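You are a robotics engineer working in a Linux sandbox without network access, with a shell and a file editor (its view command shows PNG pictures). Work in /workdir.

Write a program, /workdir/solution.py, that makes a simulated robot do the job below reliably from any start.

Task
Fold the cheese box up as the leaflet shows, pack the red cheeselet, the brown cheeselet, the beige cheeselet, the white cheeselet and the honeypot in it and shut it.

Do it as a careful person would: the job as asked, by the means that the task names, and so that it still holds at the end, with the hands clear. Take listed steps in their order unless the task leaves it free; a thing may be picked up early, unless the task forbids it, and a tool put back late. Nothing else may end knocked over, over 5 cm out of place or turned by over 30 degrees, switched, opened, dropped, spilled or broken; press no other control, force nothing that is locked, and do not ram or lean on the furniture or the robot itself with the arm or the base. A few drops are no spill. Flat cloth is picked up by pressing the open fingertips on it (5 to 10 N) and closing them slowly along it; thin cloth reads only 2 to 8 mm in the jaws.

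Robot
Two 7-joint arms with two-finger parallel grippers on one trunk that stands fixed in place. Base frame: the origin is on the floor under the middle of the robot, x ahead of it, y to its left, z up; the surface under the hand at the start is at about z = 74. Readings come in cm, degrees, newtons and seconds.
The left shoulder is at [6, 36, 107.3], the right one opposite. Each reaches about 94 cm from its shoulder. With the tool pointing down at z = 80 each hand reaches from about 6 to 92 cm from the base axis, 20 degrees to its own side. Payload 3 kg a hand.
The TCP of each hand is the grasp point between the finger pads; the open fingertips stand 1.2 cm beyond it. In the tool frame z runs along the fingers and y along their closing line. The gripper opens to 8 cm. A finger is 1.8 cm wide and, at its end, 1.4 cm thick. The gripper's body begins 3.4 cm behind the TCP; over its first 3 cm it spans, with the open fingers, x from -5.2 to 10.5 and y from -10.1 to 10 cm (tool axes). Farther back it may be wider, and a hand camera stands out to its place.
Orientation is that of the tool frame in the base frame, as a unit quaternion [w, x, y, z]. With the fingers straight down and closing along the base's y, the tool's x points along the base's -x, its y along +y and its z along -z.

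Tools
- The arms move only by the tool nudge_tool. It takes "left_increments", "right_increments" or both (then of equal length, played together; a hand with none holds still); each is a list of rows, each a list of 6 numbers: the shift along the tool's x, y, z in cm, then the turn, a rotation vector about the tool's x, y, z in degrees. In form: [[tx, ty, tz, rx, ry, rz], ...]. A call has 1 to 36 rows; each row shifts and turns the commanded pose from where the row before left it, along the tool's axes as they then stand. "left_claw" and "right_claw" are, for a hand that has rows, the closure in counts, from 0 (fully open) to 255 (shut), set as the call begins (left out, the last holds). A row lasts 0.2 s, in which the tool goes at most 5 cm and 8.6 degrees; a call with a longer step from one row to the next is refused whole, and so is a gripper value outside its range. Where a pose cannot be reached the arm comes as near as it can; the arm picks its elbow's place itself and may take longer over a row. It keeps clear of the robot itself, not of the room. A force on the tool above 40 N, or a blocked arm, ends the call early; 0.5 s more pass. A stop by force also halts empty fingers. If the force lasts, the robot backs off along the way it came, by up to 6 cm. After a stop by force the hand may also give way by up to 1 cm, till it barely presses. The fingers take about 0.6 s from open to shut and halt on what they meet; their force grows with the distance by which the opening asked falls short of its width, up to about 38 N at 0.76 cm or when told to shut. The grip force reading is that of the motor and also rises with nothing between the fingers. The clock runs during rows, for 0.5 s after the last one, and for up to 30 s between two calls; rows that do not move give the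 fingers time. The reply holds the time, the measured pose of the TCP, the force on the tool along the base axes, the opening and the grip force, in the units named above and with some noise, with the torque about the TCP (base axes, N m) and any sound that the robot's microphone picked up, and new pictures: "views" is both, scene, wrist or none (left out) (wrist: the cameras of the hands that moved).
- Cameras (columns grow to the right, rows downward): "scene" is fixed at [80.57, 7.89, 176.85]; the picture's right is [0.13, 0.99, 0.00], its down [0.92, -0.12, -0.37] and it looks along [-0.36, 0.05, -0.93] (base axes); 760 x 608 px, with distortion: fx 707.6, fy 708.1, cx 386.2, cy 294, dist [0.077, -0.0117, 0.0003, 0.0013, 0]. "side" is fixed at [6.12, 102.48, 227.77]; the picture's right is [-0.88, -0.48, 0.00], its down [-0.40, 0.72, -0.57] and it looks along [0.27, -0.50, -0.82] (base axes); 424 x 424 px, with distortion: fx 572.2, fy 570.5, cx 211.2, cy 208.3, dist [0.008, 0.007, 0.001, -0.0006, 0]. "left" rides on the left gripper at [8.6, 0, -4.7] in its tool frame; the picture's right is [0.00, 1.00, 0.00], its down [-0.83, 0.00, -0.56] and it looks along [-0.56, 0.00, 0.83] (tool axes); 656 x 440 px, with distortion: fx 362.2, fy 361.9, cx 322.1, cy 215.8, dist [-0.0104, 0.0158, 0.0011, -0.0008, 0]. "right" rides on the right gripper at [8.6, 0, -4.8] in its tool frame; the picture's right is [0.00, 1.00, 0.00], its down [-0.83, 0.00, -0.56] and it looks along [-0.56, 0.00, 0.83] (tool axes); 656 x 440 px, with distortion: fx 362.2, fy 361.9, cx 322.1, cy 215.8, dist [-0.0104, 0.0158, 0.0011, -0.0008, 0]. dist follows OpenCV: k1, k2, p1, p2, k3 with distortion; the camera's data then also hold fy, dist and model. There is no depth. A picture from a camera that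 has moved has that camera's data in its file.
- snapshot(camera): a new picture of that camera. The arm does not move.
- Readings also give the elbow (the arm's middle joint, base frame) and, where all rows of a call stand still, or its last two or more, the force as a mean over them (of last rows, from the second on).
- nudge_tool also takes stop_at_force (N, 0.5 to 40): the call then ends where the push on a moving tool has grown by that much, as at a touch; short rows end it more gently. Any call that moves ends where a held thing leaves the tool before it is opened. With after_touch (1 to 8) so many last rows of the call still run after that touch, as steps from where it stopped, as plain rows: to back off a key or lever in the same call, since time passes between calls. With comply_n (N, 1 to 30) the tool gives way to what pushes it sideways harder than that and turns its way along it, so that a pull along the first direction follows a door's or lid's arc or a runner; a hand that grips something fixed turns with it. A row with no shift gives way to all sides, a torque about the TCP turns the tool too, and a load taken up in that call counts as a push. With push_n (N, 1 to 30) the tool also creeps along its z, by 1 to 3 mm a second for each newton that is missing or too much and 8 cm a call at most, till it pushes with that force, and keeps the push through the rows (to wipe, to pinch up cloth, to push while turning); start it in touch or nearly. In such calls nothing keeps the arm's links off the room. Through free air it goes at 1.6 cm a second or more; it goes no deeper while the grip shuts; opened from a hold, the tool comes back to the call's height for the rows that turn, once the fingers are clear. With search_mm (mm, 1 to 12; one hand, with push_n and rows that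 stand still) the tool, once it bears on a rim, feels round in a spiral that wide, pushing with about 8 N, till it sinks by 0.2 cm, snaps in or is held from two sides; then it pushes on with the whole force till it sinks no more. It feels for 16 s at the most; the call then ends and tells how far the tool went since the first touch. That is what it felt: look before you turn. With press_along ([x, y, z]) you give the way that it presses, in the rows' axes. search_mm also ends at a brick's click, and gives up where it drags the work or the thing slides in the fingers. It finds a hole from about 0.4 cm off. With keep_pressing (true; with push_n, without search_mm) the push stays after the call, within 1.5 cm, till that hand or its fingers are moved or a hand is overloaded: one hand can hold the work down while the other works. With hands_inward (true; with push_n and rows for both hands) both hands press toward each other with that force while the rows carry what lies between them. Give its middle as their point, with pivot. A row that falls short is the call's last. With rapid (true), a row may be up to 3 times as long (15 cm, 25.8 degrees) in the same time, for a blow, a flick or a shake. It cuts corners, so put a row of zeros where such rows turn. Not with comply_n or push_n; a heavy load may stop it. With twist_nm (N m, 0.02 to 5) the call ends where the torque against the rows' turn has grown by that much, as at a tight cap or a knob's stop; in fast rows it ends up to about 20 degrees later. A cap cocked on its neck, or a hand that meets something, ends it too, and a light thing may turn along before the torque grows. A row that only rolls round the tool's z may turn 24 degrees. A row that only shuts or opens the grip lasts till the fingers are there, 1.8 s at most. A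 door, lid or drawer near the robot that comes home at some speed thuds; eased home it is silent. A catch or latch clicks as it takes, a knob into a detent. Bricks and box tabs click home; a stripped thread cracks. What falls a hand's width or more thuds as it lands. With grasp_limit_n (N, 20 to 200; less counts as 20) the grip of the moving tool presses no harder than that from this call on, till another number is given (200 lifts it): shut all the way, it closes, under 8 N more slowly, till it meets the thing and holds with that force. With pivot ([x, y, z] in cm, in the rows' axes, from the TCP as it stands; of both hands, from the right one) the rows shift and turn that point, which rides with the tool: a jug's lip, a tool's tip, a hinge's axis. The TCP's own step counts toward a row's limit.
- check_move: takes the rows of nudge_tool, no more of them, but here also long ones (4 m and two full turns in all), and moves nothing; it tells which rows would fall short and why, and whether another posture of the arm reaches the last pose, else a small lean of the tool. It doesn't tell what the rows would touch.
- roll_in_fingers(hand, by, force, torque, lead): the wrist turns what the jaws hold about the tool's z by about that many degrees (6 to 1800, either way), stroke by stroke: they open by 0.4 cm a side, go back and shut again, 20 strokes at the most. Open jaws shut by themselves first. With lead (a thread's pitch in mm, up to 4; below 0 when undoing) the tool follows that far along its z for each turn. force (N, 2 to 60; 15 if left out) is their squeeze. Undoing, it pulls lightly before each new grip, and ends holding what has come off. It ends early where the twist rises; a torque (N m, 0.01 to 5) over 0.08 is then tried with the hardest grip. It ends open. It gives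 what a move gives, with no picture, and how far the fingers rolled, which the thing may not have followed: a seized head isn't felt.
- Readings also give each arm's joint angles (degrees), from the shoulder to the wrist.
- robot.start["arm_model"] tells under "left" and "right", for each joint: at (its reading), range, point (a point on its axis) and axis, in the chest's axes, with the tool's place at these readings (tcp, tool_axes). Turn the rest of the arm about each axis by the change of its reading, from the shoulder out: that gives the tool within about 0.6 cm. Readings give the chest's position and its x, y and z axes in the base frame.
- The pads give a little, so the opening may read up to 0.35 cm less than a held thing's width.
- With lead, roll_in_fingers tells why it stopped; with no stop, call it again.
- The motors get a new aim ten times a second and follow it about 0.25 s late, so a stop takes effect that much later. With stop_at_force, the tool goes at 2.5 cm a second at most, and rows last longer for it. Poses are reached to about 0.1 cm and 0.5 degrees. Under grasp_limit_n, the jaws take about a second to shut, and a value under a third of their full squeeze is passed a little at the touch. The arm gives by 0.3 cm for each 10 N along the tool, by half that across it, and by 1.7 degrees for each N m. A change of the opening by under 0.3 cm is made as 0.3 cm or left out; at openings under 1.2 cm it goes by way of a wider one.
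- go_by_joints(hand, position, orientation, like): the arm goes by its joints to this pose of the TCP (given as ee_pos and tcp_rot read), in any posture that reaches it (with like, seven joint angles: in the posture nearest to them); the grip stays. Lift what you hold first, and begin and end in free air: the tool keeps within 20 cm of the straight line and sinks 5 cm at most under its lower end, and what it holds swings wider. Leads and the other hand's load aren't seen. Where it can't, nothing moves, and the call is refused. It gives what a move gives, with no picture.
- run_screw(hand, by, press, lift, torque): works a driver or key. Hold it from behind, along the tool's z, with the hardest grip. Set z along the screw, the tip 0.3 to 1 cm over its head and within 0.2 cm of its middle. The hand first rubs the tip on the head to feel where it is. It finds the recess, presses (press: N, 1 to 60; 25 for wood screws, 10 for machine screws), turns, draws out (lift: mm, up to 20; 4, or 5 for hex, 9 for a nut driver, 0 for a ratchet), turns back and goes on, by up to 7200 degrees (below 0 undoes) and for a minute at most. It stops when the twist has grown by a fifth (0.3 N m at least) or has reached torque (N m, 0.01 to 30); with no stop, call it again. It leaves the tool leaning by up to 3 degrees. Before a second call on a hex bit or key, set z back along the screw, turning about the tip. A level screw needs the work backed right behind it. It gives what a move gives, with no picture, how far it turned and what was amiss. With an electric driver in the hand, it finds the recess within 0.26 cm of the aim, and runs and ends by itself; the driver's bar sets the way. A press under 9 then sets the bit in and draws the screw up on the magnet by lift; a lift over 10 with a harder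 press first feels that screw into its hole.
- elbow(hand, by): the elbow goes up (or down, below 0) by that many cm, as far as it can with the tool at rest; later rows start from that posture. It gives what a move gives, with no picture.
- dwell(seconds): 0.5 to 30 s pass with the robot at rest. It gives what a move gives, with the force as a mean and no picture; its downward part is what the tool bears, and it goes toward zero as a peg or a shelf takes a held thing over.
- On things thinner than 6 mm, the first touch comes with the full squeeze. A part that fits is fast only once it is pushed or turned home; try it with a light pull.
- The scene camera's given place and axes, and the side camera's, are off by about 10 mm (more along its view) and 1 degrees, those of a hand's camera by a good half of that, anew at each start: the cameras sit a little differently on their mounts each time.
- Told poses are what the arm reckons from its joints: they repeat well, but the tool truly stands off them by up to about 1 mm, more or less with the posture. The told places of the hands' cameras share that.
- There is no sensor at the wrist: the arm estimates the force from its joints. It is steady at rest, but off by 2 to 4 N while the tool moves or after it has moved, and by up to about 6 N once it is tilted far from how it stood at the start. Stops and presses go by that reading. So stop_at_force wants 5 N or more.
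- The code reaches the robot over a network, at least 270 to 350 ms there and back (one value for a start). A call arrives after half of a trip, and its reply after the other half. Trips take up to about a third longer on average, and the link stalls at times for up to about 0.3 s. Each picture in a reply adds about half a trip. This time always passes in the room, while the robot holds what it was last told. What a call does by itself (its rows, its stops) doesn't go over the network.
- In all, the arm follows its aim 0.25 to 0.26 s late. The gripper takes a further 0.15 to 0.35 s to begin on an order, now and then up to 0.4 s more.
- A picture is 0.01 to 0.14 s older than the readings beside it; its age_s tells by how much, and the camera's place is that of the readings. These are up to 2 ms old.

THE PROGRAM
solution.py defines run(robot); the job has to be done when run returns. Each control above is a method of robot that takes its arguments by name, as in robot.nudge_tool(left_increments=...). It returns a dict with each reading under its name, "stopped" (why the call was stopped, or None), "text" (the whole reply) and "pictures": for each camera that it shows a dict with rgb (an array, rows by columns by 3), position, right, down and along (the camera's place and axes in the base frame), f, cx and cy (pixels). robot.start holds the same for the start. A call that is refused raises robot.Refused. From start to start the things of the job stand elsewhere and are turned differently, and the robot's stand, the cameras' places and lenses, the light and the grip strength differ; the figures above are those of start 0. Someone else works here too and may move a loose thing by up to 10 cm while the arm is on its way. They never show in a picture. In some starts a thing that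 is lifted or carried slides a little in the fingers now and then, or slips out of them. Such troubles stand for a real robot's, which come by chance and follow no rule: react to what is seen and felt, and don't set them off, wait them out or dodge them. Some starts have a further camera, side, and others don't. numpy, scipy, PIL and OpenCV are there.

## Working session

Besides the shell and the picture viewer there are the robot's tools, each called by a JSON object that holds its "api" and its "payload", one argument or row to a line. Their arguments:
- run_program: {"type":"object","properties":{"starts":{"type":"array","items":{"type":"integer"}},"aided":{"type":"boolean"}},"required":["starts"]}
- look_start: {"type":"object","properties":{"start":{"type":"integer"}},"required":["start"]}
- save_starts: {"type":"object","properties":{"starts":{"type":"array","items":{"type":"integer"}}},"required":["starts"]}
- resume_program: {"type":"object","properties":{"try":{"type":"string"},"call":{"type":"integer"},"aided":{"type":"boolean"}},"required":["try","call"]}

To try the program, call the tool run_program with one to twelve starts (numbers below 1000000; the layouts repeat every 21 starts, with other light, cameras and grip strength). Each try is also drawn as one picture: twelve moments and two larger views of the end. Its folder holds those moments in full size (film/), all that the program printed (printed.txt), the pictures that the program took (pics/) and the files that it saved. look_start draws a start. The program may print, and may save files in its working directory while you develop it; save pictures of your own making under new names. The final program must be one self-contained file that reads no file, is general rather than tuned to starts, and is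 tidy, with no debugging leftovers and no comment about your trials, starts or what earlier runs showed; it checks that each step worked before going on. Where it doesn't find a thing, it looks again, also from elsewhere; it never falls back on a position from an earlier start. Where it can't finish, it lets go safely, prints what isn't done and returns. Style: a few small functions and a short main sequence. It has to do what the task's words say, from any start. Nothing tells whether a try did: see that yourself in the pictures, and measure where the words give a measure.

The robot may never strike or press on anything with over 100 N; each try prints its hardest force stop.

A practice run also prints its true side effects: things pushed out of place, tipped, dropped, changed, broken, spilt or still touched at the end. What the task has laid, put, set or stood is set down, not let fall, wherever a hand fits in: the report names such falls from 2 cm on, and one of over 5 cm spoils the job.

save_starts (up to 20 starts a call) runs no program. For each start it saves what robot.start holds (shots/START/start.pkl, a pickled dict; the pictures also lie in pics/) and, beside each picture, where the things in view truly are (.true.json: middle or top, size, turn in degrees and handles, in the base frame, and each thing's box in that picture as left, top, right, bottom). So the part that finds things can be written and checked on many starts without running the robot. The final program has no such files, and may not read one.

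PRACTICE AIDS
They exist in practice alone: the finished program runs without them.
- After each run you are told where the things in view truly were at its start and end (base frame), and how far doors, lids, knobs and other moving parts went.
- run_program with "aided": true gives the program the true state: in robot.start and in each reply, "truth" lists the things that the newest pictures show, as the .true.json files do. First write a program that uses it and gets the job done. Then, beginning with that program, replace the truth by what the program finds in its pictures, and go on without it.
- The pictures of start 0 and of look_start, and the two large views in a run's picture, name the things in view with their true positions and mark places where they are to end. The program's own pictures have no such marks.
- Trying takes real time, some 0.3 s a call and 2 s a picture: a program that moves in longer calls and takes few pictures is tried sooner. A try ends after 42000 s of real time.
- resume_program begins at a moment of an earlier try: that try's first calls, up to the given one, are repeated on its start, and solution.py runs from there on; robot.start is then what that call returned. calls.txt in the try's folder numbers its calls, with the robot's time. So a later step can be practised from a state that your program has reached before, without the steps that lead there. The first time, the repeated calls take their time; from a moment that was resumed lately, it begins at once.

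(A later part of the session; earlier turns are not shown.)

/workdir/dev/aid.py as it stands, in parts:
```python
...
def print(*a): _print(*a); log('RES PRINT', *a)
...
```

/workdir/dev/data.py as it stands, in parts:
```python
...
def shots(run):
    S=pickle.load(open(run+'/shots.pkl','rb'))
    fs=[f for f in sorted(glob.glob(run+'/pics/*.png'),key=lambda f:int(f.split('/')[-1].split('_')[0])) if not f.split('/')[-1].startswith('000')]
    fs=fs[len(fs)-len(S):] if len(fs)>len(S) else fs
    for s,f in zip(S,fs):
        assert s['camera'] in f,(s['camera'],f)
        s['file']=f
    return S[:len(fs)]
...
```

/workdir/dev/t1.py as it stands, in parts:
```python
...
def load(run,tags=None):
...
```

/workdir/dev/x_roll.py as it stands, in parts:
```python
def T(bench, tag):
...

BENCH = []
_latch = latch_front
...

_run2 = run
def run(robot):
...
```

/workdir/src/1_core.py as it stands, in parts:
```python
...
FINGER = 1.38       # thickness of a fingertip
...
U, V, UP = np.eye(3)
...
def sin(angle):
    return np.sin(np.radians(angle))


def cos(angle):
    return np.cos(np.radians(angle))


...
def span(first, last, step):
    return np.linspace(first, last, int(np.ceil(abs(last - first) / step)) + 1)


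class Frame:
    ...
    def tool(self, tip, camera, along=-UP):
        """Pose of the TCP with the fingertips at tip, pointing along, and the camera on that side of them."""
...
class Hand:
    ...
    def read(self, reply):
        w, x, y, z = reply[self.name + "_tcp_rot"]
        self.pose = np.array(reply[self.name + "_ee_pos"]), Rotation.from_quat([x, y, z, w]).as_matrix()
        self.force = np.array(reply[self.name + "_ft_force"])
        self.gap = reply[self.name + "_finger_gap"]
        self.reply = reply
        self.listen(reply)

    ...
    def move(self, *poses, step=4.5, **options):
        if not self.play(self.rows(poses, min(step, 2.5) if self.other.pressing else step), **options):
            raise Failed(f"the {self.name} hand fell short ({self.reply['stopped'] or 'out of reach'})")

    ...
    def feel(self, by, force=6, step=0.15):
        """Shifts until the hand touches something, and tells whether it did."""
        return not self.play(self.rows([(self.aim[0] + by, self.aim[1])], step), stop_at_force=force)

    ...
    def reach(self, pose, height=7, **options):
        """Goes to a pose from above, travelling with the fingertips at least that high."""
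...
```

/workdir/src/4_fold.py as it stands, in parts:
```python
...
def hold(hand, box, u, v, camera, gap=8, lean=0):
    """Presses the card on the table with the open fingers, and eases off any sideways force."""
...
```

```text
start 53: the program ran to its end; ended at 1009 s after 406 calls; force stops 0; side effects: none; picture: runs/086_start53/film.png
truly, at the start (base frame, cm): cheese box middle [63.8, 6.3, 74.1], turned -172.0 degrees; red cheeselet middle [61.2, 37.7, 75.2], turned 165.0 degrees; cheese box inside top [63.9, 6.1, 74.3], turned -172.0 degrees; brown cheeselet middle [69.5, 32.7, 75.2], turned -142.0 degrees; beige cheeselet middle [89.1, 20.6, 75.2], turned -157.0 degrees; white cheeselet middle [51.5, -30.6, 75.2], turned 169.0 degrees; honeypot middle [70.0, -44.5, 75.5], turned 172.0 degrees; cheese box right lid wing middle [56.9, -17.9, 74.1], turned to 0.0 degrees (shut 90.0, open 0.0); cheese box inner wall middle [61.5, 23.3, 74.1], turned to 0.0 degrees (shut 90.0, open 0.0); cheese box lid middle [66.9, -16.2, 74.1], turned to 0.0 degrees (shut 90.0, open 0.0); cheese box right front ear middle [51.3, 16.4, 74.1], turned to -0.0 degrees (shut 90.0, open 0.0); cheese box wall top middle [61.9, 20.6, 74.1], turned to -0.0 degrees (shut 90.0, open 0.0); cheese box right back ear middle [54.4, -6.7, 74.1], turned to 0.0 degrees (shut 90.0, open 0.0); cheese box lid flap middle [68.3, -26.8, 74.1], turned to 0.0 degrees (shut 90.0, open 0.0); cheese box front wall middle [62.3, 17.8, 74.1], turned to -0.0 degrees (shut 90.0, open 0.0); cheese box back wall middle [65.4, -5.2, 74.1], turned to -0.0 degrees (shut 90.0, open 0.0)
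truly, at the end (base frame, cm): cheese box middle [51.8, 4.0, 74.1], turned -179.0 degrees; red cheeselet middle [61.2, 37.7, 75.2], turned 165.0 degrees; cheese box inside top [51.8, 3.8, 74.3], turned -179.0 degrees; brown cheeselet middle [71.1, 36.8, 75.2], turned -142.0 degrees; beige cheeselet middle [89.1, 20.6, 75.2], turned -157.0 degrees; white cheeselet middle [51.0, -41.0, 75.2], turned 169.0 degrees; honeypot middle [70.0, -44.5, 75.5], turned 172.0 degrees; cheese box lid flap middle [52.6, -29.4, 74.2], turned to 1.2 degrees (shut 90.0, open 0.0); cheese box wall top middle [51.6, 12.8, 79.2], turned to 71.0 degrees (shut 90.0, open 0.0); cheese box lid middle [52.4, -18.7, 74.2], turned to -0.6 degrees (shut 90.0, open 0.0); cheese box front wall middle [51.6, 13.1, 76.6], turned to 89.8 degrees (shut 90.0, open 0.0); cheese box inner wall middle [51.6, 12.5, 76.9], turned to 107.7 degrees (shut 90.0, open 0.0); cheese box right lid wing middle [42.3, -19.3, 74.2], turned to 1.2 degrees (shut 90.0, open 0.0); cheese box left front ear middle [57.4, 13.0, 76.7], turned to 89.6 degrees (shut 90.0, open 0.0); cheese box right front ear middle [45.8, 12.7, 76.7], turned to 89.6 degrees (shut 90.0, open 0.0); cheese box left lid wing middle [62.5, -18.8, 74.2], turned to 1.2 degrees (shut 90.0, open 0.0)
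truly, parts that move: cheese box right lid wing turns from 90 (shut) to 0 (open) degrees: 0 at the start, 0 to 1.4 on the way, 1.2 at the end; cheese box inner wall turns from 90 (shut) to 0 (open) degrees: 0 at the start, 0 to 122.7 on the way, 107.7 at the end; cheese box lid turns from 90 (shut) to 0 (open) degrees: 0 at the start, -2.7 to 3.6 on the way, -0.6 at the end; cheese box right front ear turns from 90 (shut) to 0 (open) degrees: -0 at the start, -18.6 to 143.6 on the way, 89.6 at the end; cheese box wall top turns from 90 (shut) to 0 (open) degrees: -0 at the start, -0.1 to 72.8 on the way, 71 at the end; cheese box right back ear turns from 90 (shut) to 0 (open) degrees: 0 at the start, -18.9 to 50.1 on the way, 47.5 at the end; cheese box lid flap turns from 90 (shut) to 0 (open) degrees: 0 at the start, 0 to 1.9 on the way, 1.2 at the end; cheese box front wall turns from 90 (shut) to 0 (open) degrees: -0 at the start, -0.4 to 95 on the way, 89.8 at the end

start 55: the program ran to its end; ended at 1116 s after 448 calls; force stops 1, the hardest at 40 N; side effects: none; picture: runs/086_start55/film.png
truly, at the start (base frame, cm): cheese box middle [48.6, -4.4, 74.1], turned -64.0 degrees; red cheeselet middle [69.5, 42.9, 75.2], turned 68.0 degrees; cheese box inside top [48.7, -4.3, 74.3], turned -64.0 degrees; brown cheeselet middle [46.4, 24.9, 75.2], turned -76.0 degrees; beige cheeselet middle [70.0, 27.8, 75.2], turned 50.0 degrees; white cheeselet middle [69.4, -42.9, 75.2], turned 75.0 degrees; honeypot middle [54.0, -28.6, 75.5], turned -167.0 degrees; cheese box right side middle [53.4, -14.4, 74.1], turned to 0.0 degrees (shut 90.0, open 0.0); cheese box right back ear middle [63.8, -9.4, 74.1], turned to 0.0 degrees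 (shut 90.0, open 0.0); cheese box right front ear middle [42.8, -19.5, 74.1], turned to -0.0 degrees (shut 90.0, open 0.0); cheese box left back ear middle [54.2, 10.6, 74.1], turned to 0.0 degrees (shut 90.0, open 0.0); cheese box left side middle [43.8, 5.6, 74.1], turned to 0.0 degrees (shut 90.0, open 0.0); cheese box back wall middle [59.1, 0.6, 74.1], turned to -0.0 degrees (shut 90.0, open 0.0); cheese box front wall middle [38.1, -9.5, 74.1], turned to -0.0 degrees (shut 90.0, open 0.0); cheese box left lid wing middle [65.0, 14.7, 74.1], turned to 0.0 degrees (shut 90.0, open 0.0); cheese box right lid wing middle [73.7, -3.5, 74.1], turned to 0.0 degrees (shut 90.0, open 0.0)
truly, at the end (base frame, cm): cheese box middle [52.9, -5.2, 74.2], turned 0.0 degrees; red cheeselet middle [69.5, 42.9, 75.2], turned 68.0 degrees; cheese box inside top [52.9, -5.0, 74.3], turned 0.0 degrees; brown cheeselet middle [44.0, 42.1, 75.2], turned -76.0 degrees; beige cheeselet middle [76.0, 33.0, 75.2], turned 50.0 degrees; white cheeselet middle [69.4, -42.9, 75.2], turned 75.0 degrees; honeypot middle [53.0, -37.0, 75.5], turned -167.0 degrees; cheese box wall top middle [52.9, -17.3, 78.4], turned to 40.6 degrees (shut 90.0, open 0.0); cheese box lid flap middle [52.8, 28.2, 74.2], turned to 1.2 degrees (shut 90.0, open 0.0); cheese box inner wall middle [52.9, -14.9, 79.4], turned to 70.4 degrees (shut 90.0, open 0.0); cheese box front wall middle [52.9, -15.8, 76.1], turned to 53.3 degrees (shut 90.0, open 0.0); cheese box left front ear middle [46.9, -14.4, 76.9], turned to 83.1 degrees (shut 90.0, open 0.0); cheese box lid middle [52.9, 17.5, 74.2], turned to -0.2 degrees (shut 90.0, open 0.0); cheese box right front ear middle [58.9, -14.3, 76.9], turned to 83.5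 degrees (shut 90.0, open 0.0); cheese box left lid wing middle [42.7, 17.8, 74.2], turned to 1.2 degrees (shut 90.0, open 0.0); cheese box right lid wing middle [63.0, 17.9, 74.2], turned to 1.2 degrees (shut 90.0, open 0.0)
truly, parts that move: cheese box right side turns from 90 (shut) to 0 (open) degrees: 0 at the start, 0 to 142.5 on the way, 84.7 at the end; cheese box right back ear turns from 90 (shut) to 0 (open) degrees: 0 at the start, -13.7 to 49.8 on the way, 47.3 at the end; cheese box right front ear turns from 90 (shut) to 0 (open) degrees: -0 at the start, -13.4 to 142.2 on the way, 83.5 at the end; cheese box left back ear turns from 90 (shut) to 0 (open) degrees: 0 at the start, -11.3 to 49.7 on the way, 47.3 at the end; cheese box left side turns from 90 (shut) to 0 (open) degrees: 0 at the start, 0 to 141.4 on the way, 84.2 at the end; cheese box back wall turns from 90 (shut) to 0 (open) degrees: -0 at the start, -5.3 to 19.7 on the way, 0.3 at the end; cheese box front wall turns from 90 (shut) to 0 (open) degrees: -0 at the start, -0.6 to 95.6 on the way, 53.3 at the end; cheese box left lid wing turns from 90 (shut) to 0 (open) degrees: 0 at the start, 0 to 1.4 on the way, 1.2 at the end
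To push the blank to its place: the fingers missed the honeypot.

start 56: the program ran to its end; ended at 1047 s after 400 calls; force stops 0; side effects: none; picture: runs/086_start56/film.png
truly, at the start (base frame, cm): cheese box middle [62.9, 19.9, 74.1], turned 120.0 degrees; red cheeselet middle [55.9, 40.1, 75.2], turned -174.0 degrees; cheese box inside top [62.8, 19.8, 74.3], turned 120.0 degrees; brown cheeselet middle [82.0, 38.3, 75.2], turned -120.0 degrees; beige cheeselet middle [47.7, 52.5, 75.2], turned 36.0 degrees; white cheeselet middle [83.4, -38.0, 75.2], turned 75.0 degrees; honeypot middle [67.5, -23.1, 75.5], turned 81.0 degrees; cheese box right side middle [57.4, 29.6, 74.1], turned to 0.0 degrees (shut 90.0, open 0.0); cheese box right front ear middle [67.6, 35.4, 74.1], turned to -0.0 degrees (shut 90.0, open 0.0); cheese box right back ear middle [47.4, 23.8, 74.1], turned to 0.0 degrees (shut 90.0, open 0.0); cheese box left lid wing middle [48.0, -0.3, 74.1], turned to 0.0 degrees (shut 90.0, open 0.0); cheese box lid flap middle [34.0, 3.4, 74.1], turned to 0.0 degrees (shut 90.0, open 0.0); cheese box front wall middle [73.0, 25.7, 74.1], turned to -0.0 degrees (shut 90.0, open 0.0); cheese box lid middle [43.2, 8.6, 74.1], turned to 0.0 degrees (shut 90.0, open 0.0); cheese box wall top middle [75.5, 27.1, 74.1], turned to -0.0 degrees (shut 90.0, open 0.0); cheese box inner wall middle [77.8, 28.5, 74.1], turned to 0.0 degrees (shut 90.0, open 0.0)
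truly, at the end (base frame, cm): cheese box middle [52.3, 9.3, 74.2], turned 173.0 degrees; red cheeselet middle [55.9, 40.1, 75.2], turned -174.0 degrees; cheese box inside top [52.3, 9.1, 74.3], turned 173.0 degrees; brown cheeselet middle [79.1, 46.0, 75.2], turned -118.0 degrees; beige cheeselet middle [47.7, 52.5, 75.2], turned 36.0 degrees; white cheeselet middle [83.4, -38.0, 75.2], turned 75.0 degrees; honeypot middle [75.2, -44.0, 75.5], turned 81.0 degrees; cheese box inner wall middle [53.6, 19.6, 80.2], turned to 63.4 degrees (shut 90.0, open 0.0); cheese box wall top middle [53.8, 21.4, 78.4], turned to 26.9 degrees (shut 90.0, open 0.0); cheese box front wall middle [53.6, 19.9, 76.1], turned to 51.9 degrees (shut 90.0, open 0.0); cheese box right front ear middle [47.5, 19.0, 76.8], turned to 83.9 degrees (shut 90.0, open 0.0); cheese box lid flap middle [48.4, -23.9, 74.2], turned to 1.2 degrees (shut 90.0, open 0.0); cheese box left front ear middle [59.3, 17.7, 76.8], turned to 83.6 degrees (shut 90.0, open 0.0); cheese box left lid wing middle [59.7, -14.8, 74.2], turned to 1.2 degrees (shut 90.0, open 0.0); cheese box lid middle [49.7, -13.3, 74.2], turned to -0.4 degrees (shut 90.0, open 0.0); cheese box right side middle [43.5, 10.3, 76.6], turned to 85.5 degrees (shut 90.0, open 0.0)
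truly, parts that move: cheese box right side turns from 90 (shut) to 0 (open) degrees: 0 at the start, 0 to 143.2 on the way, 85.5 at the end; cheese box right front ear turns from 90 (shut) to 0 (open) degrees: -0 at the start, -15 to 146.1 on the way, 83.9 at the end; cheese box right back ear turns from 90 (shut) to 0 (open) degrees: 0 at the start, -16.2 to 49.3 on the way, 46.9 at the end; cheese box left lid wing turns from 90 (shut) to 0 (open) degrees: 0 at the start, 0 to 1.4 on the way, 1.2 at the end; cheese box lid flap turns from 90 (shut) to 0 (open) degrees: 0 at the start, 0 to 2 on the way, 1.2 at the end; cheese box front wall turns from 90 (shut) to 0 (open) degrees: -0 at the start, -0.9 to 96 on the way, 51.9 at the end; cheese box lid turns from 90 (shut) to 0 (open) degrees: 0 at the start, -2.5 to 2.8 on the way, -0.4 at the end; cheese box wall top turns from 90 (shut) to 0 (open) degrees: -0 at the start, -0.1 to 52.1 on the way, 26.9 at the end
To roll the front wall over: the left hand fell short (stopped in row 3 (left hand): the held thing left the tool; the commanded pose is now the measured one).
Stopped: could not roll the front wall over. Not done: fold the tray, fold the lid, pack the box, shut the box.

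start 43: the program ran to its end; ended at 1153 s after 474 calls; force stops 0; side effects: none; picture: runs/086_start43/film.png
truly, at the start (base frame, cm): cheese box middle [73.4, 0.7, 74.1], turned 169.0 degrees; red cheeselet middle [57.3, 19.3, 75.2], turned -98.0 degrees; cheese box inside top [73.4, 0.5, 74.3], turned 169.0 degrees; brown cheeselet middle [94.0, 27.3, 75.2], turned 25.0 degrees; beige cheeselet middle [68.1, 36.6, 75.2], turned -119.0 degrees; white cheeselet middle [47.9, -11.2, 75.2], turned -56.0 degrees; honeypot middle [49.9, -37.5, 75.5], turned 26.0 degrees; cheese box lid flap middle [67.0, -32.1, 74.1], turned to 0.0 degrees (shut 90.0, open 0.0); cheese box lid middle [69.0, -21.6, 74.1], turned to 0.0 degrees (shut 90.0, open 0.0); cheese box right lid wing middle [59.0, -20.0, 74.1], turned to 0.0 degrees (shut 90.0, open 0.0); cheese box left lid wing middle [78.9, -23.9, 74.1], turned to 0.0 degrees (shut 90.0, open 0.0); cheese box right front ear middle [64.8, 14.4, 74.1], turned to -0.0 degrees (shut 90.0, open 0.0); cheese box back wall middle [71.2, -10.7, 74.1], turned to -0.0 degrees (shut 90.0, open 0.0); cheese box right back ear middle [60.3, -8.5, 74.1], turned to 0.0 degrees (shut 90.0, open 0.0); cheese box left back ear middle [82.1, -12.8, 74.1], turned to 0.0 degrees (shut 90.0, open 0.0); cheese box right side middle [62.5, 2.8, 74.1], turned to 0.0 degrees (shut 90.0, open 0.0)
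truly, at the end (base frame, cm): cheese box middle [55.0, 4.8, 74.1], turned -177.0 degrees; red cheeselet middle [56.9, 37.1, 75.2], turned -98.0 degrees; cheese box inside top [55.0, 4.7, 74.3], turned -177.0 degrees; brown cheeselet middle [94.0, 27.3, 75.2], turned 25.0 degrees; beige cheeselet middle [68.1, 36.6, 75.2], turned -119.0 degrees; white cheeselet middle [59.0, -41.8, 75.2], turned -56.0 degrees; honeypot middle [43.8, -41.5, 75.5], turned 40.0 degrees; cheese box wall top middle [54.4, 16.9, 78.4], turned to 40.4 degrees (shut 90.0, open 0.0); cheese box lid flap middle [56.6, -28.5, 74.2], turned to 1.2 degrees (shut 90.0, open 0.0); cheese box inner wall middle [54.5, 14.6, 79.4], turned to 70.8 degrees (shut 90.0, open 0.0); cheese box front wall middle [54.4, 15.5, 76.1], turned to 53.1 degrees (shut 90.0, open 0.0); cheese box lid middle [56.1, -17.9, 74.2], turned to -0.5 degrees (shut 90.0, open 0.0); cheese box left front ear middle [60.4, 14.2, 76.7], turned to 85.4 degrees (shut 90.0, open 0.0); cheese box right front ear middle [48.7, 13.6, 76.7], turned to 86.2 degrees (shut 90.0, open 0.0); cheese box right lid wing middle [46.0, -18.7, 74.2], turned to 1.2 degrees (shut 90.0, open 0.0); cheese box left lid wing middle [66.2, -17.7, 74.2], turned to 1.2 degrees (shut 90.0, open 0.0)
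truly, parts that move: cheese box lid flap turns from 90 (shut) to 0 (open) degrees: 0 at the start, 0 to 1.9 on the way, 1.2 at the end; cheese box lid turns from 90 (shut) to 0 (open) degrees: 0 at the start, -2.5 to 3.7 on the way, -0.5 at the end; cheese box right lid wing turns from 90 (shut) to 0 (open) degrees: 0 at the start, 0 to 1.4 on the way, 1.2 at the end; cheese box left lid wing turns from 90 (shut) to 0 (open) degrees: 0 at the start, 0 to 1.5 on the way, 1.2 at the end; cheese box right front ear turns from 90 (shut) to 0 (open) degrees: -0 at the start, -27.9 to 148 on the way, 86.2 at the end; cheese box back wall turns from 90 (shut) to 0 (open) degrees: -0 at the start, -4.7 to 20 on the way, 0.4 at the end; cheese box right back ear turns from 90 (shut) to 0 (open) degrees: 0 at the start, -28.5 to 50.1 on the way, 47.2 at the end; cheese box left back ear turns from 90 (shut) to 0 (open) degrees: 0 at the start, -23.9 to 49 on the way, 46.9 at the end
To push the blank to its place: the fingers did not get down beside the honeypot.
To push the blank to its place: the honeypot is no longer where it was.
Stopped: could not roll the front wall over. Not done: fold the tray, fold the lid, pack the box, shut the box.

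start 60: the program ran to its end; ended at 1006 s after 402 calls; force stops 1, the hardest at 40 N; side effects: none; picture: runs/086_start60/film.png
truly, at the start (base frame, cm): cheese box middle [50.7, 10.7, 74.1], turned 126.0 degrees; red cheeselet middle [82.5, 25.5, 75.2], turned 151.0 degrees; cheese box inside top [50.6, 10.6, 74.3], turned 126.0 degrees; brown cheeselet middle [62.9, 37.1, 75.2], turned 38.0 degrees; beige cheeselet middle [71.2, 28.0, 75.2], turned 90.0 degrees; white cheeselet middle [58.2, -26.5, 75.2], turned 92.0 degrees; honeypot middle [69.4, -23.4, 75.5], turned -74.0 degrees; cheese box right side middle [44.2, 19.7, 74.1], turned to 0.0 degrees (shut 90.0, open 0.0); cheese box right front ear middle [53.7, 26.6, 74.1], turned to -0.0 degrees (shut 90.0, open 0.0); cheese box right back ear middle [34.8, 12.9, 74.1], turned to 0.0 degrees (shut 90.0, open 0.0); cheese box left back ear middle [47.9, -5.1, 74.1], turned to 0.0 degrees (shut 90.0, open 0.0); cheese box front wall middle [60.1, 17.5, 74.1], turned to -0.0 degrees (shut 90.0, open 0.0); cheese box left side middle [57.2, 1.7, 74.1], turned to -0.0 degrees (shut 90.0, open 0.0); cheese box wall top middle [62.4, 19.2, 74.1], turned to -0.0 degrees (shut 90.0, open 0.0); cheese box inner wall middle [64.6, 20.8, 74.1], turned to 0.0 degrees (shut 90.0, open 0.0); box leaflet middle [91.4, -8.0, 87.3], turned -90.0 degrees
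truly, at the end (base frame, cm): cheese box middle [53.2, 11.0, 74.2], turned 170.0 degrees; red cheeselet middle [82.5, 25.5, 75.2], turned 151.0 degrees; cheese box inside top [53.2, 10.8, 74.3], turned 170.0 degrees; brown cheeselet middle [62.9, 37.1, 75.2], turned 38.0 degrees; beige cheeselet middle [76.2, 33.2, 75.2], turned 90.0 degrees; white cheeselet middle [59.1, -41.0, 75.2], turned 93.0 degrees; honeypot middle [70.0, -41.3, 75.5], turned -14.0 degrees; cheese box inner wall middle [55.0, 21.3, 80.2], turned to 61.4 degrees (shut 90.0, open 0.0); cheese box wall top middle [55.3, 23.1, 78.3], turned to 28.3 degrees (shut 90.0, open 0.0); cheese box right front ear middle [48.9, 21.0, 76.8], turned to 83.9 degrees (shut 90.0, open 0.0); cheese box front wall middle [55.1, 21.5, 76.1], turned to 51.5 degrees (shut 90.0, open 0.0); cheese box left front ear middle [60.5, 18.9, 76.7], turned to 85.0 degrees (shut 90.0, open 0.0); cheese box lid flap middle [47.4, -21.9, 74.2], turned to 1.3 degrees (shut 90.0, open 0.0); cheese box right side middle [44.5, 12.5, 76.6], turned to 85.7 degrees (shut 90.0, open 0.0); cheese box left lid wing middle [59.2, -13.5, 74.2], turned to 1.2 degrees (shut 90.0, open 0.0); cheese box lid middle [49.3, -11.4, 74.2], turned to -0.3 degrees (shut 90.0, open 0.0)
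truly, parts that move: cheese box right side turns from 90 (shut) to 0 (open) degrees: 0 at the start, 0 to 143.7 on the way, 85.7 at the end; cheese box right front ear turns from 90 (shut) to 0 (open) degrees: -0 at the start, -17 to 143.6 on the way, 83.9 at the end; cheese box right back ear turns from 90 (shut) to 0 (open) degrees: 0 at the start, -17.3 to 50 on the way, 47.1 at the end; cheese box left back ear turns from 90 (shut) to 0 (open) degrees: 0 at the start, -24.1 to 48.9 on the way, 47 at the end; cheese box front wall turns from 90 (shut) to 0 (open) degrees: -0 at the start, -1.4 to 95.7 on the way, 51.5 at the end; cheese box left side turns from 90 (shut) to 0 (open) degrees: -0 at the start, -0 to 146.3 on the way, 87.1 at the end; cheese box wall top turns from 90 (shut) to 0 (open) degrees: -0 at the start, -0.1 to 54.7 on the way, 28.3 at the end; cheese box inner wall turns from 90 (shut) to 0 (open) degrees: 0 at the start, 0 to 110.4 on the way, 61.4 at the end
To fold the panel ('side', 1): the fingers did not meet the card's edge.
To roll the front wall over: the left hand fell short (stopped in row 3 (left hand): the held thing left the tool; the commanded pose is now the measured one).
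Stopped: could not roll the front wall over. Not done: fold the tray, fold the lid, pack the box, shut the box.

start 50: the program ran to its end; ended at 1055 s after 428 calls; force stops 1, the hardest at 40 N; side effects: none; picture: runs/086_start50/film.png
truly, at the start (base frame, cm): cheese box middle [65.2, 14.3, 74.1], turned -174.0 degrees; red cheeselet middle [85.6, 23.3, 75.2], turned 20.0 degrees; cheese box inside top [65.2, 14.2, 74.3], turned -174.0 degrees; brown cheeselet middle [72.4, 46.2, 75.2], turned 88.0 degrees; beige cheeselet middle [89.1, 32.8, 75.2], turned 125.0 degrees; white cheeselet middle [48.6, -15.6, 75.2], turned -147.0 degrees; honeypot middle [71.1, -33.7, 75.5], turned 9.0 degrees; cheese box right front ear middle [52.9, 24.8, 74.1], turned to -0.0 degrees (shut 90.0, open 0.0); cheese box inner wall middle [63.3, 31.4, 74.1], turned to 0.0 degrees (shut 90.0, open 0.0); cheese box wall top middle [63.6, 28.7, 74.1], turned to -0.0 degrees (shut 90.0, open 0.0); cheese box front wall middle [63.9, 25.9, 74.1], turned to -0.0 degrees (shut 90.0, open 0.0); cheese box right lid wing middle [57.6, -9.7, 74.1], turned to 0.0 degrees (shut 90.0, open 0.0); cheese box right side middle [54.1, 13.2, 74.1], turned to 0.0 degrees (shut 90.0, open 0.0); cheese box left front ear middle [74.9, 27.2, 74.1], turned to -0.0 degrees (shut 90.0, open 0.0); cheese box right back ear middle [55.4, 1.6, 74.1], turned to 0.0 degrees (shut 90.0, open 0.0); cheese box lid middle [67.6, -8.3, 74.1], turned to 0.0 degrees (shut 90.0, open 0.0)
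truly, at the end (base frame, cm): cheese box middle [52.6, 4.9, 74.1], turned -174.0 degrees; red cheeselet middle [85.6, 23.3, 75.2], turned 20.0 degrees; cheese box inside top [52.6, 4.8, 74.3], turned -174.0 degrees; brown cheeselet middle [72.4, 46.2, 75.2], turned 88.0 degrees; beige cheeselet middle [89.1, 32.8, 75.2], turned 125.0 degrees; white cheeselet middle [49.0, -41.0, 75.2], turned -148.0 degrees; honeypot middle [75.9, -38.0, 75.5], turned -50.0 degrees; cheese box wall top middle [51.4, 16.8, 78.5], turned to 40.4 degrees (shut 90.0, open 0.0); cheese box lid flap middle [55.9, -28.3, 74.2], turned to 1.2 degrees (shut 90.0, open 0.0); cheese box inner wall middle [51.6, 14.5, 79.5], turned to 70.0 degrees (shut 90.0, open 0.0); cheese box front wall middle [51.5, 15.5, 76.2], turned to 54.7 degrees (shut 90.0, open 0.0); cheese box left front ear middle [57.7, 14.6, 76.9], turned to 83.6 degrees (shut 90.0, open 0.0); cheese box lid middle [54.9, -17.7, 74.2], turned to -0.7 degrees (shut 90.0, open 0.0); cheese box right lid wing middle [44.8, -19.0, 74.2], turned to 1.2 degrees (shut 90.0, open 0.0); cheese box right front ear middle [45.8, 13.4, 76.8], turned to 84.3 degrees (shut 90.0, open 0.0); cheese box left lid wing middle [65.0, -17.0, 74.2], turned to 1.2 degrees (shut 90.0, open 0.0)
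truly, parts that move: cheese box right front ear turns from 90 (shut) to 0 (open) degrees: -0 at the start, -14.5 to 143.7 on the way, 84.3 at the end; cheese box inner wall turns from 90 (shut) to 0 (open) degrees: 0 at the start, 0 to 122.2 on the way, 70 at the end; cheese box wall top turns from 90 (shut) to 0 (open) degrees: -0 at the start, -0.1 to 72.9 on the way, 40.4 at the end; cheese box front wall turns from 90 (shut) to 0 (open) degrees: -0 at the start, -0.9 to 97.2 on the way, 54.7 at the end; cheese box right lid wing turns from 90 (shut) to 0 (open) degrees: 0 at the start, 0 to 1.4 on the way, 1.2 at the end; cheese box right side turns from 90 (shut) to 0 (open) degrees: 0 at the start, 0 to 143 on the way, 85.3 at the end; cheese box left front ear turns from 90 (shut) to 0 (open) degrees: -0 at the start, -10.9 to 144.4 on the way, 83.6 at the end; cheese box right back ear turns from 90 (shut) to 0 (open) degrees: 0 at the start, -14.7 to 49.6 on the way, 46.9 at the end
Stopped: could not roll the front wall over. Not done: fold the tray, fold the lid, pack the box, shut the box.
```

```bash
cd /workdir; for d in runs/086_*; do echo "== $(basename $d) $(grep 'RES weak' $d/log.txt) $(grep -c heard $d/log.txt)"; grep "^RES T" $d/log.txt | grep -v "T sides" | sed -E 's/  +/ /g; s/\[ /[/g; s/ \]/]/g; s/^RES T //; s/before tip.*box/before box/; s/end tip.*box/end box/' | cut -c1-150; done
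```

```text
== 086_start43 RES weak 0 0
before box [-0.1 -0.2] FR=19 TO=0 IN=1 e--=77 e+-=76 
down tip [-7.89 1.68] F [2. 4.] g3.30 box [-0. -0.4] FR=88 TO=50 IN=98 s-=86 s+=86 e--=89 e+-=89 
open tip [-8.81 1.21] F [1. -0.] g7.99 box [-0.1 -0.6] FR=58 TO=41 IN=74 s-=88 s+=87 e--=87 e+-=86 
== 086_start44 RES weak 0 0
before box [-0. -0.] FR=19 TO=0 IN=0 e--=75 e+-=74 
down tip [-7.88 1.83] F [2. 4.] g3.35 box [-0.1 -0.3] FR=88 TO=50 IN=98 s-=86 s+=86 e--=89 e+-=89 
open tip [-8.78 1.19] F [-0. -0.] g7.99 box [-0.1 -0.9] FR=59 TO=40 IN=73 s-=87 s+=88 e--=86 e+-=87 
== 086_start48 RES weak 0 0
before box [-0.1 -0.2] FR=18 TO=2 IN=0 e--=76 e+-=78 
down tip [-7.89 1.66] F [0. 4.] g3.28 box [0. -0.2] FR=88 TO=60 IN=89 s-=87 s+=87 e--=89 e+-=89 
open tip [-8.8 1.14] F [0. 0.] g7.96 box [0.1 -0.5] FR=58 TO=42 IN=73 s-=88 s+=88 e--=87 e+-=87 
== 086_start49 RES weak 1 0
before box [-0.1 -0.1] FR=19 TO=0 IN=1 e--=73 e+-=75 
down tip [-7.96 1.85] F [1. 3.] g3.33 box [-0.1 -0.3] FR=88 TO=45 IN=101 s-=86 s+=86 e--=89 e+-=89 
open tip [-8.79 1.22] F [-2. 0.] g7.96 box [-0.1 -0.] FR=90 TO=70 IN=109 s-=88 s+=88 e--=90 e+-=90 
end box [-0.1 -0.1] FR=90 TO=70 IN=109 e--=90 e+-=90 
== 086_start50 RES weak 1 0
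before box [-0.1 -0.1] FR=18 TO=0 IN=1 e--=74 e+-=75 
down tip [-7.83 2.13] F [5. 14.] g3.41 box [-0.1 -0.4] FR=89 TO=43 IN=103 s-=86 s+=86 e--=89 e+-=89 
open tip [-8.77 1.17] F [-0. -1.] g7.97 box [-0.3 -0.7] FR=61 TO=40 IN=72 s-=86 s+=85 e--=86 e+-=85 
== 086_start51 RES weak 1 1
before box [-0. -0.1] FR=19 TO=0 IN=0 e--=75 e+-=74 
down tip [-7.92 1.95] F [3. 8.] g3.34 box [-0. -0.4] FR=88 TO=47 IN=100 s-=86 s+=86 e--=89 e+-=89 
== 086_start52 RES weak 1 0
before box [-0.1 -0.1] FR=18 TO=0 IN=0 e--=74 e+-=75 
down tip [-7.88 2.01] F [2. 9.] g3.35 box [-0.2 -0.5] FR=89 TO=45 IN=102 s-=86 s+=86 e--=89 e+-=89 
open tip [-8.77 1.28] F [-2. 1.] g7.99 box [-0.1 -1.] FR=58 TO=40 IN=73 s-=84 s+=84 e--=84 e+-=84 
== 086_start53 RES weak 1 0
before box [-0. 0.1] FR=18 TO=0 IN=0 e--=74 e+-=74 
down tip [-7.83 1.98] F [2. 5.] g3.31 box [-0. -0.2] FR=88 TO=46 IN=101 s-=86 s+=86 e--=89 e+-=89 
open tip [-8.78 1.15] F [2. -2.] g8.00 box [-0. 0.1] FR=90 TO=71 IN=108 s-=88 s+=88 e--=90 e+-=90 
end box [-0. 0.] FR=90 TO=71 IN=108 e--=90 e+-=90 
== 086_start55 RES weak 1 0
before box [0. 0.] FR=18 TO=0 IN=0 e--=75 e+-=73 
down tip [-7.78 1.9] F [3. 9.] g3.39 box [0. -0.4] FR=88 TO=45 IN=102 s-=86 s+=86 e--=89 e+-=89 
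open tip [-8.88 1.4] F [0. 1.] g7.96 box [-0.3 -1.] FR=56 TO=41 IN=72 s-=84 s+=85 e--=84 e+-=84 
end box [0. 0.1] FR=53 TO=41 IN=70 e--=83 e+-=84 
== 086_start56 RES weak 1 1
before box [0.2 -0.2] FR=19 TO=0 IN=0 e--=76 e+-=75 
down tip [-8.07 1.87] F [2. 4.] g3.25 box [0.2 -0.3] FR=88 TO=45 IN=102 s-=86 s+=86 e--=89 e+-=89 
== 086_start60 RES weak 0 1
before box [-0.1 -0.] FR=18 TO=0 IN=0 e--=74 e+-=76 
down tip [-7.8 2.01] F [2. 9.] g3.32 box [-0.2 -0.1] FR=88 TO=48 IN=100 s-=86 s+=86 e--=89 e+-=89 
== 086_start61 RES weak 1 1
before box [0.1 -0.1] FR=18 TO=0 IN=0 e--=76 e+-=74 
down tip [-7.85 1.96] F [1. 6.] g3.15 box [0.1 -0.2] FR=89 TO=45 IN=103 s-=86 s+=86 e--=89 e+-=89 
```

```bash
cd /workdir && n=$(grep -n "RES T before" runs/086_start48/log.txt | cut -d: -f1); sed -n "$((n+8)),$((n+48))p" runs/086_start48/log.txt | sed -E 's/  +/ /g; s/\[ /[/g; s/ \]/]/g; s/ q \[[^]]*\]//; s/STOP stopped in row ([0-9]+)[^:]*: the force on the tool changed.*/TOUCH\1/; s/ tip//; s/ oF \[[^]]*\]//; s/ err \[[^]]*\]//' | cut -c1-150
```

```text
#377 t998 L 12 [0.01 -23.87 12.01] r0.6 F [-1.8 -0.1 -0.2] g3.31/0 
#378 t1000 L 5 [0.02 -23.82 1.2] r0.3 F [-1.4 -0. 1.3] g3.31/0 
#380 t1010 L 39 [-0. -7.96 5.82] r0.8 F [-5.8 -7.3 16.6] g3.20/0 
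#381 t1011 L 4 [0.01 -7.93 5.66] r1.0 F [-8.5 -9.6 25.1] g3.16/0 
#382 t1014 L 8 [-0. -7.9 5.7] r0.6 F [-3. -4.6 9.6] g3.24/0 
#383 t1016 L 4 [-0.02 -7.87 5.47] r0.7 F [-4.6 -7.3 17.5] g3.24/0 
#384 t1020 L 14 [-0.02 -7.82 5.51] r0.5 F [-2. -1.4 4.1] g3.31/0 
#385 t1021 L 4 [-0. -7.81 5.2] r0.5 F [-2.3 -2.4 8.] g3.28/0 
#386 t1024 L 8 [-0.02 -7.83 5.49] r0.4 F [-1.7 -0.3 3.7] g3.31/0 
#387 t1029 L 21 [-0.02 -7.89 1.66] r0.4 F [-0.6 0.5 3.6] g3.28/1 
#388 t1030 R 2 [-0.11 15.5 1.11] r0.2 F [0.2 -1.6 -1.4] g8.00/0 
#389 t1032 R 3 [-0.1 15.51 13.02] r0.1 F [-0.6 -0.9 -1.] g8.00/0 
RES T down [-7.89 1.66] F [0. 4.] g3.28 box [0. -0.2] FR=88 TO=60 IN=89 s-=87 s+=87 e--=89 e+-=89 
#391 t1034 L 3 [0.03 -8.32 1.2] r0.3 F [-2. 0.2 3.1] g2.11/2 
#392 t1036 L 2 [0.08 -8.7 1.19] r0.3 F [-1.3 -0.9 0.2] g0.90/32 
#393 t1038 L 4 [0.03 -8.73 1.22] r0.4 F [-0.7 -0.3 1.7] g0.90/32 
#394 t1040 L 5 [0.07 -8.76 1.28] r0.8 F [-1.8 -0.7 3.5] g0.90/32 
#395 t1041 L 4 [-0. -8.76 1.23] r0.4 F [-1.1 0. 1.1] g0.90/32 
#396 t1043 L 5 [0.05 -8.79 1.21] r0.7 F [0. -0.6 3.4] g0.90/32 
#397 t1045 L 1 [0.04 -8.76 1.2] r0.2 F [0. -0.3 0.5] g1.05/5 
#398 t1047 L 6 [0.1 -8.77 0.93] r0.4 F [-1.2 -0.4 1.] g1.29/3 TOUCH6
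#399 t1049 L 4 [0.14 -8.74 0.82] r0.5 F [-3.6 -1.8 19.8] g1.33/4 
#400 t1051 L 1 [0.14 -8.78 0.75] r0.5 F [-2.4 -1.1 14.4] g0.94/32 
#401 t1053 L 1 [0.14 -8.77 0.78] r0.5 F [-2. 0.9 2.3] g1.33/0 
#402 t1055 L 2 [-0. -8.75 1.6] r0.7 F [-0.6 -1.6 0.3] g1.33/0 
#403 t1056 L 3 [-0.01 -8.7 1.46] r0.3 F [-2.4 -2.9 7.] g0.94/32 
#404 t1058 L 4 [0.03 -8.81 1.51] r0.3 F [-1.2 0.2 5.9] g0.94/32 
#405 t1060 L 5 [0.07 -8.78 1.46] r1.2 F [-1.1 0.2 6.5] g0.94/32 
#406 t1061 L 4 [0.05 -8.82 1.48] r0.1 F [-2.2 -1.5 6.8] g0.90/32 
#407 t1063 L 5 [0.06 -8.69 1.45] r1.1 F [-0.8 -0.5 6.] g0.94/32 
#408 t1065 L 1 [0.04 -8.82 1.26] r0.1 F [-1.2 -1.3 2.6] g1.13/2 
#409 t1068 L 6 [0.04 -8.8 0.83] r0.3 F [-2.1 -3.5 10.1] g1.17/3 
#410 t1069 L 4 [0.09 -8.78 0.78] r0.9 F [-4. -5.6 25.8] g1.21/4 
#411 t1071 L 1 [0.12 -8.81 0.75] r0.9 F [-6.5 -7.7 25.8] g0.94/32 
#412 t1073 L 1 [0.15 -8.87 0.76] r0.9 F [-1.8 -0.3 1.8] g1.33/0 
#413 t1074 L 2 [-0.06 -8.85 1.27] r1.2 F [0.3 -0.8 0.4] g1.33/0 
#414 t1076 L 1 [0.02 -8.69 1.29] r0.2 F [0.7 -1.6 2.] g0.94/32 
#415 t1078 L 4 [0.05 -8.76 1.35] r0.2 F [-2.6 -0.8 0.6] g0.94/32 
#416 t1080 L 5 [0.08 -8.8 1.31] r1.0 F [-1.4 -0.2 2.8] g0.94/32 
#417 t1081 L 4 [0.06 -8.8 1.34] r0.4 F [-0.9 -0.7 4.1] g0.94/32 
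#418 t1083 L 5 [0.04 -8.76 1.32] r1.0 F [-2.1 -1. 3.4] g0.94/32 
```

```bash
cd /workdir
python3 - <<'EOF'
import json,glob,pickle
S=pickle.load(open('/workdir/runs/086_start49/shots.pkl','rb'))
seen={}
for s in S:
    for t in s.get('truth') or []:
        if t['name'].startswith('cheese box'): seen[t['name']]=t
for k,t in seen.items():
    if 'wing' not in k and 'lid' not in k: print(k,{a:b for a,b in t.items() if a not in('name','box')})
EOF
grep -n "look #" runs/086_start52/log.txt | tail -3 | cut -c1-100;  grep -n "look #" runs/086_start48/log.txt | tail -3 | cut -c1-100; ls runs/086_start49/pics | tail -8
```

```text
cheese box {'centre': [53.9, 3.8, 74.2], 'size': [17.3, 18.3, 0.3], 'yaw': -177.0, 'tilt': 0, 'foot_top_z': [74.0, 74.3]}
cheese box inside {'top': [54.0, 3.6, 74.3], 'size': [14.6, 14.6], 'yaw': -177.0}
cheese box inner wall {'centre': [53.6, 12.3, 76.9], 'handles': [[53.6, 12.2, 75.3]], 'moves': 'turns', 'axis': [1.0, 0.05, 0.0], 'pivot': [53.5, 12.3, 79.3], 'now': 108.8, 'shut_open': [90.0, 0.0]}
cheese box wall top {'centre': [53.5, 12.6, 79.2], 'moves': 'turns', 'axis': [1.0, 0.05, 0.0], 'pivot': [53.5, 13.0, 79.1], 'now': 69.9, 'shut_open': [90.0, 0.0]}
cheese box front wall {'centre': [53.5, 13.0, 76.6], 'moves': 'turns', 'axis': [1.0, 0.05, 0.0], 'pivot': [53.5, 13.0, 74.1], 'now': 89.8, 'shut_open': [90.0, 0.0]}
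cheese box right front ear {'centre': [47.7, 12.4, 76.7], 'handles': [[50.0, 12.5, 76.3]], 'moves': 'turns', 'axis': [0.03, 0.0, -1.0], 'pivot': [44.8, 12.2, 76.7], 'now': 89.6, 'shut_open': [90.0, 0.0]}
cheese box left front ear {'centre': [59.3, 12.9, 76.7], 'handles': [[57.0, 12.8, 75.8]], 'moves': 'turns', 'axis': [0.03, 0.0, 1.0], 'pivot': [62.3, 13.0, 76.7], 'now': 89.6, 'shut_open': [90.0, 0.0]}
cheese box right back ear {'centre': [53.4, -5.8, 74.1], 'handles': [[54.3, -7.7, 74.1]], 'moves': 'turns', 'axis': [-0.97, -0.25, 0.0], 'pivot': [52.6, -3.1, 74.1], 'now': 0.0, 'shut_open': [90.0, 0.0]}
cheese box back wall {'centre': [64.1, -3.0, 74.1], 'moves': 'turns', 'axis': [-0.97, -0.25, 0.0], 'pivot': [63.5, -0.6, 74.1], 'now': -0.0, 'shut_open': [90.0, 0.0]}
cheese box right side {'centre': [47.0, 11.3, 74.2], 'moves': 'turns', 'axis': [0.13, 0.99, 0.0], 'pivot': [49.5, 11.0, 74.2], 'now': 0.0, 'shut_open': [90.0, 0.0]}
cheese box left side {'centre': [71.9, 11.1, 74.1], 'moves': 'turns', 'axis': [0.25, -0.97, 0.0], 'pivot': [69.6, 10.4, 74.1], 'now': 0.0, 'shut_open': [90.0, 0.0]}
313:RES look #330 t861 [ 54.6   4.4 186.4] err [ 0.1 -0.1 -0.6]  s-~79 e--=74(+2) 
338:RES look #355 t917 [ 54.6   4.3 186.5] err [ 0.1 -0.1 -0.5]  FR=18 e--=74(+2) 
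412:RES look #431 t1068 [ 54.5   5.1 186.5] err [ 0.1 -0.1 -0.5]  FR=54 TO=40(+57) IN=70(-72) s-~84 
325:RES look #343 t915 [ 52.6   4.4 184. ] err [ 0.  -0.2 -0. ]  s-~82 e--=76 
350:RES look #368 t972 [ 52.6   4.3 184.1] err [ 0.1 -0.2  0.1]  FR=18 w+=1(+2) 
424:RES look #444 t1128 [ 52.6   4.8 183.8] err [ 0.  -0.  -0.2]  FR=53 TO=41(-21) IN=71(+18) s-~90 
490_left.json
490_left.png
491_right.json
491_right.png
492_scene.json
492_scene.png
493_left.json
493_left.png
```

```bash
cd /workdir && python3 - <<'EOF'
s=open('dev/x_roll.py').read()
open('dev/x_roll12.py','w').write(s)
a=s.index("BENCH = []"); b=s.index("_run2 = run")
open('dev/x_head.txt','w').write(s[:a]); open('dev/x_tail.txt','w').write(s[b:])
EOF
cat > dev/xx <<'EOF'
#!/bin/bash
# dev/xx try call < body: builds an experiment that replaces fold_tray
cd /workdir; (cat dev/x_head.txt; cat; echo; cat dev/x_tail.txt) > dev/x_now.py; dev/build aid $1 $2 dev/x_now.py
EOF
chmod +x dev/xx
dev/xx 086_start52 355 <<'EOF'
def fold_tray(bench):
    box, hand = bench.box, bench.front
    at = lambda v, z: box.tool([0, v - 1.65 - FINGER, z], -U)
    up = lambda angle: at(-9.15 - 10.2 * cos(angle), 10.2 * sin(angle) - 0.95)
    over = lambda first, last: [at(-8.8 + 3.9 * sin(angle), 5.3 + 3.9 * cos(angle)) for angle in span(first, last, 5)]
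    hold(bench.rear, box, 0, 15.5, -U)
    start = min(box.angle["front"], 60) - 6
    hand.reach((up(start)[0] - 1.7 * box.axes @ V, up(start)[1]), 12, gap=3.3)
    hand.move(*[up(angle) for angle in span(start, 96, 4)])
    T(bench, 'up')
    for a, b in ((10, 45), (45, 70), (70, 90)):
        hand.move(*over(a, b))
        T(bench, 'over%d' % b)
    for back in (75, 60, 75):
        hand.move(at(-4.9, 4.8), step=0.15)
        T(bench, 'press')
        hand.move(*over(90, back))
        T(bench, 'back')
        hand.move(*over(back, 90))
    for z in (4.8, 4.4, 4.0, 3.5, 3.0, 2.4, 1.6):
        hand.move(at(-5, z), step=0.2, stop_at_force=20)
        T(bench, 'z%.1f' % z)
    for force in (15, 25, 32, 37):
        hand.feel(-2 * UP, force=force, step=0.08)
        T(bench, 'palm%d' % force)
    raise SystemExit
EOF
```

```text
(no output)
```

{"api": "resume_program", "payload": {
  "try": "086_start52",
  "call": 355,
  "aided": true
}}

```text
start 52: the program ran to its end; ended at 1016 s after 76 calls; force stops 0; side effects: pw box inner is still touched; pw box back is still touched; pw box lid is still touched; pw box roll is still touched; picture: runs/087_start52/film.png
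truly, at the start (base frame, cm): cheese box middle [57.8, 5.2, 74.1], turned 133.0 degrees; red cheeselet middle [69.1, 46.4, 75.2], turned 49.0 degrees; cheese box inside top [57.7, 5.1, 74.3], turned 133.0 degrees; brown cheeselet middle [56.3, 41.8, 75.2], turned -52.0 degrees; beige cheeselet middle [70.2, 31.1, 75.2], turned -110.0 degrees; white cheeselet middle [69.7, -37.7, 75.2], turned -136.0 degrees; honeypot middle [62.2, -25.0, 75.5], turned -13.0 degrees; cheese box left back ear middle [57.0, -10.8, 74.1], turned to 0.0 degrees (shut 90.0, open 0.0); cheese box left lid wing middle [48.0, -17.9, 74.1], turned to 0.0 degrees (shut 90.0, open 0.0); cheese box back wall middle [49.4, -2.7, 74.1], turned to -0.0 degrees (shut 90.0, open 0.0); cheese box lid middle [41.3, -10.4, 74.1], turned to 0.0 degrees (shut 90.0, open 0.0); cheese box left side middle [65.4, -2.8, 74.1], turned to 0.0 degrees (shut 90.0, open 0.0); cheese box lid flap middle [33.6, -17.7, 74.1], turned to 0.0 degrees (shut 90.0, open 0.0); cheese box right front ear middle [58.7, 21.4, 74.1], turned to -0.0 degrees (shut 90.0, open 0.0); cheese box right side middle [50.2, 13.3, 74.1], turned to 0.0 degrees (shut 90.0, open 0.0); cheese box right lid wing middle [34.1, -3.3, 74.1], turned to 0.0 degrees (shut 90.0, open 0.0)
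truly, at the end (base frame, cm): cheese box middle [54.6, 4.4, 74.1], turned -173.0 degrees; red cheeselet middle [69.1, 46.4, 75.2], turned 49.0 degrees; cheese box inside top [54.6, 4.3, 74.3], turned -173.0 degrees; brown cheeselet middle [56.3, 41.8, 75.2], turned -52.0 degrees; beige cheeselet middle [72.1, 37.1, 75.2], turned -111.0 degrees; white cheeselet middle [69.0, -41.0, 75.2], turned -136.0 degrees; honeypot middle [56.9, -41.2, 75.5], turned -15.0 degrees; cheese box inner wall middle [53.8, 11.8, 76.9], turned to 57.0 degrees (shut 90.0, open 0.0); cheese box front wall middle [53.6, 13.6, 76.6], turned to 88.6 degrees (shut 90.0, open 0.0); cheese box wall top middle [53.6, 13.3, 79.0], turned to 96.3 degrees (shut 90.0, open 0.0); cheese box back wall middle [55.9, -7.1, 74.1], turned to -0.0 degrees (shut 90.0, open 0.0); cheese box left front ear middle [59.3, 13.9, 76.6], turned to 89.5 degrees (shut 90.0, open 0.0); cheese box right front ear middle [47.9, 12.6, 76.6], turned to 89.5 degrees (shut 90.0, open 0.0); cheese box lid middle [57.2, -18.1, 74.1], turned to 0.0 degrees (shut 90.0, open 0.0); cheese box right back ear middle [49.3, -6.9, 76.6], turned to 47.6 degrees (shut 90.0, open 0.0); cheese box left back ear middle [62.4, -5.4, 76.6], turned to 47.1 degrees (shut 90.0, open 0.0)
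truly, parts that move: cheese box left back ear turns from 90 (shut) to 0 (open) degrees: 0 at the start, -9.6 to 49 on the way, 47.1 at the end; cheese box left lid wing turns from 90 (shut) to 0 (open) degrees: 0 at the start, 0 to 1.4 on the way, 1.3 at the end; cheese box back wall turns from 90 (shut) to 0 (open) degrees: -0 at the start, -5 to 19.6 on the way, -0 at the end; cheese box lid turns from 90 (shut) to 0 (open) degrees: 0 at the start, -2.6 to 3.2 on the way, 0 at the end; cheese box left side turns from 90 (shut) to 0 (open) degrees: 0 at the start, 0 to 140.6 on the way, 76.3 at the end; cheese box lid flap turns from 90 (shut) to 0 (open) degrees: 0 at the start, 0 to 1.9 on the way, 1.4 at the end; cheese box right front ear turns from 90 (shut) to 0 (open) degrees: -0 at the start, -7.5 to 141.3 on the way, 89.5 at the end; cheese box right side turns from 90 (shut) to 0 (open) degrees: 0 at the start, 0 to 139.7 on the way, 76.8 at the end
```

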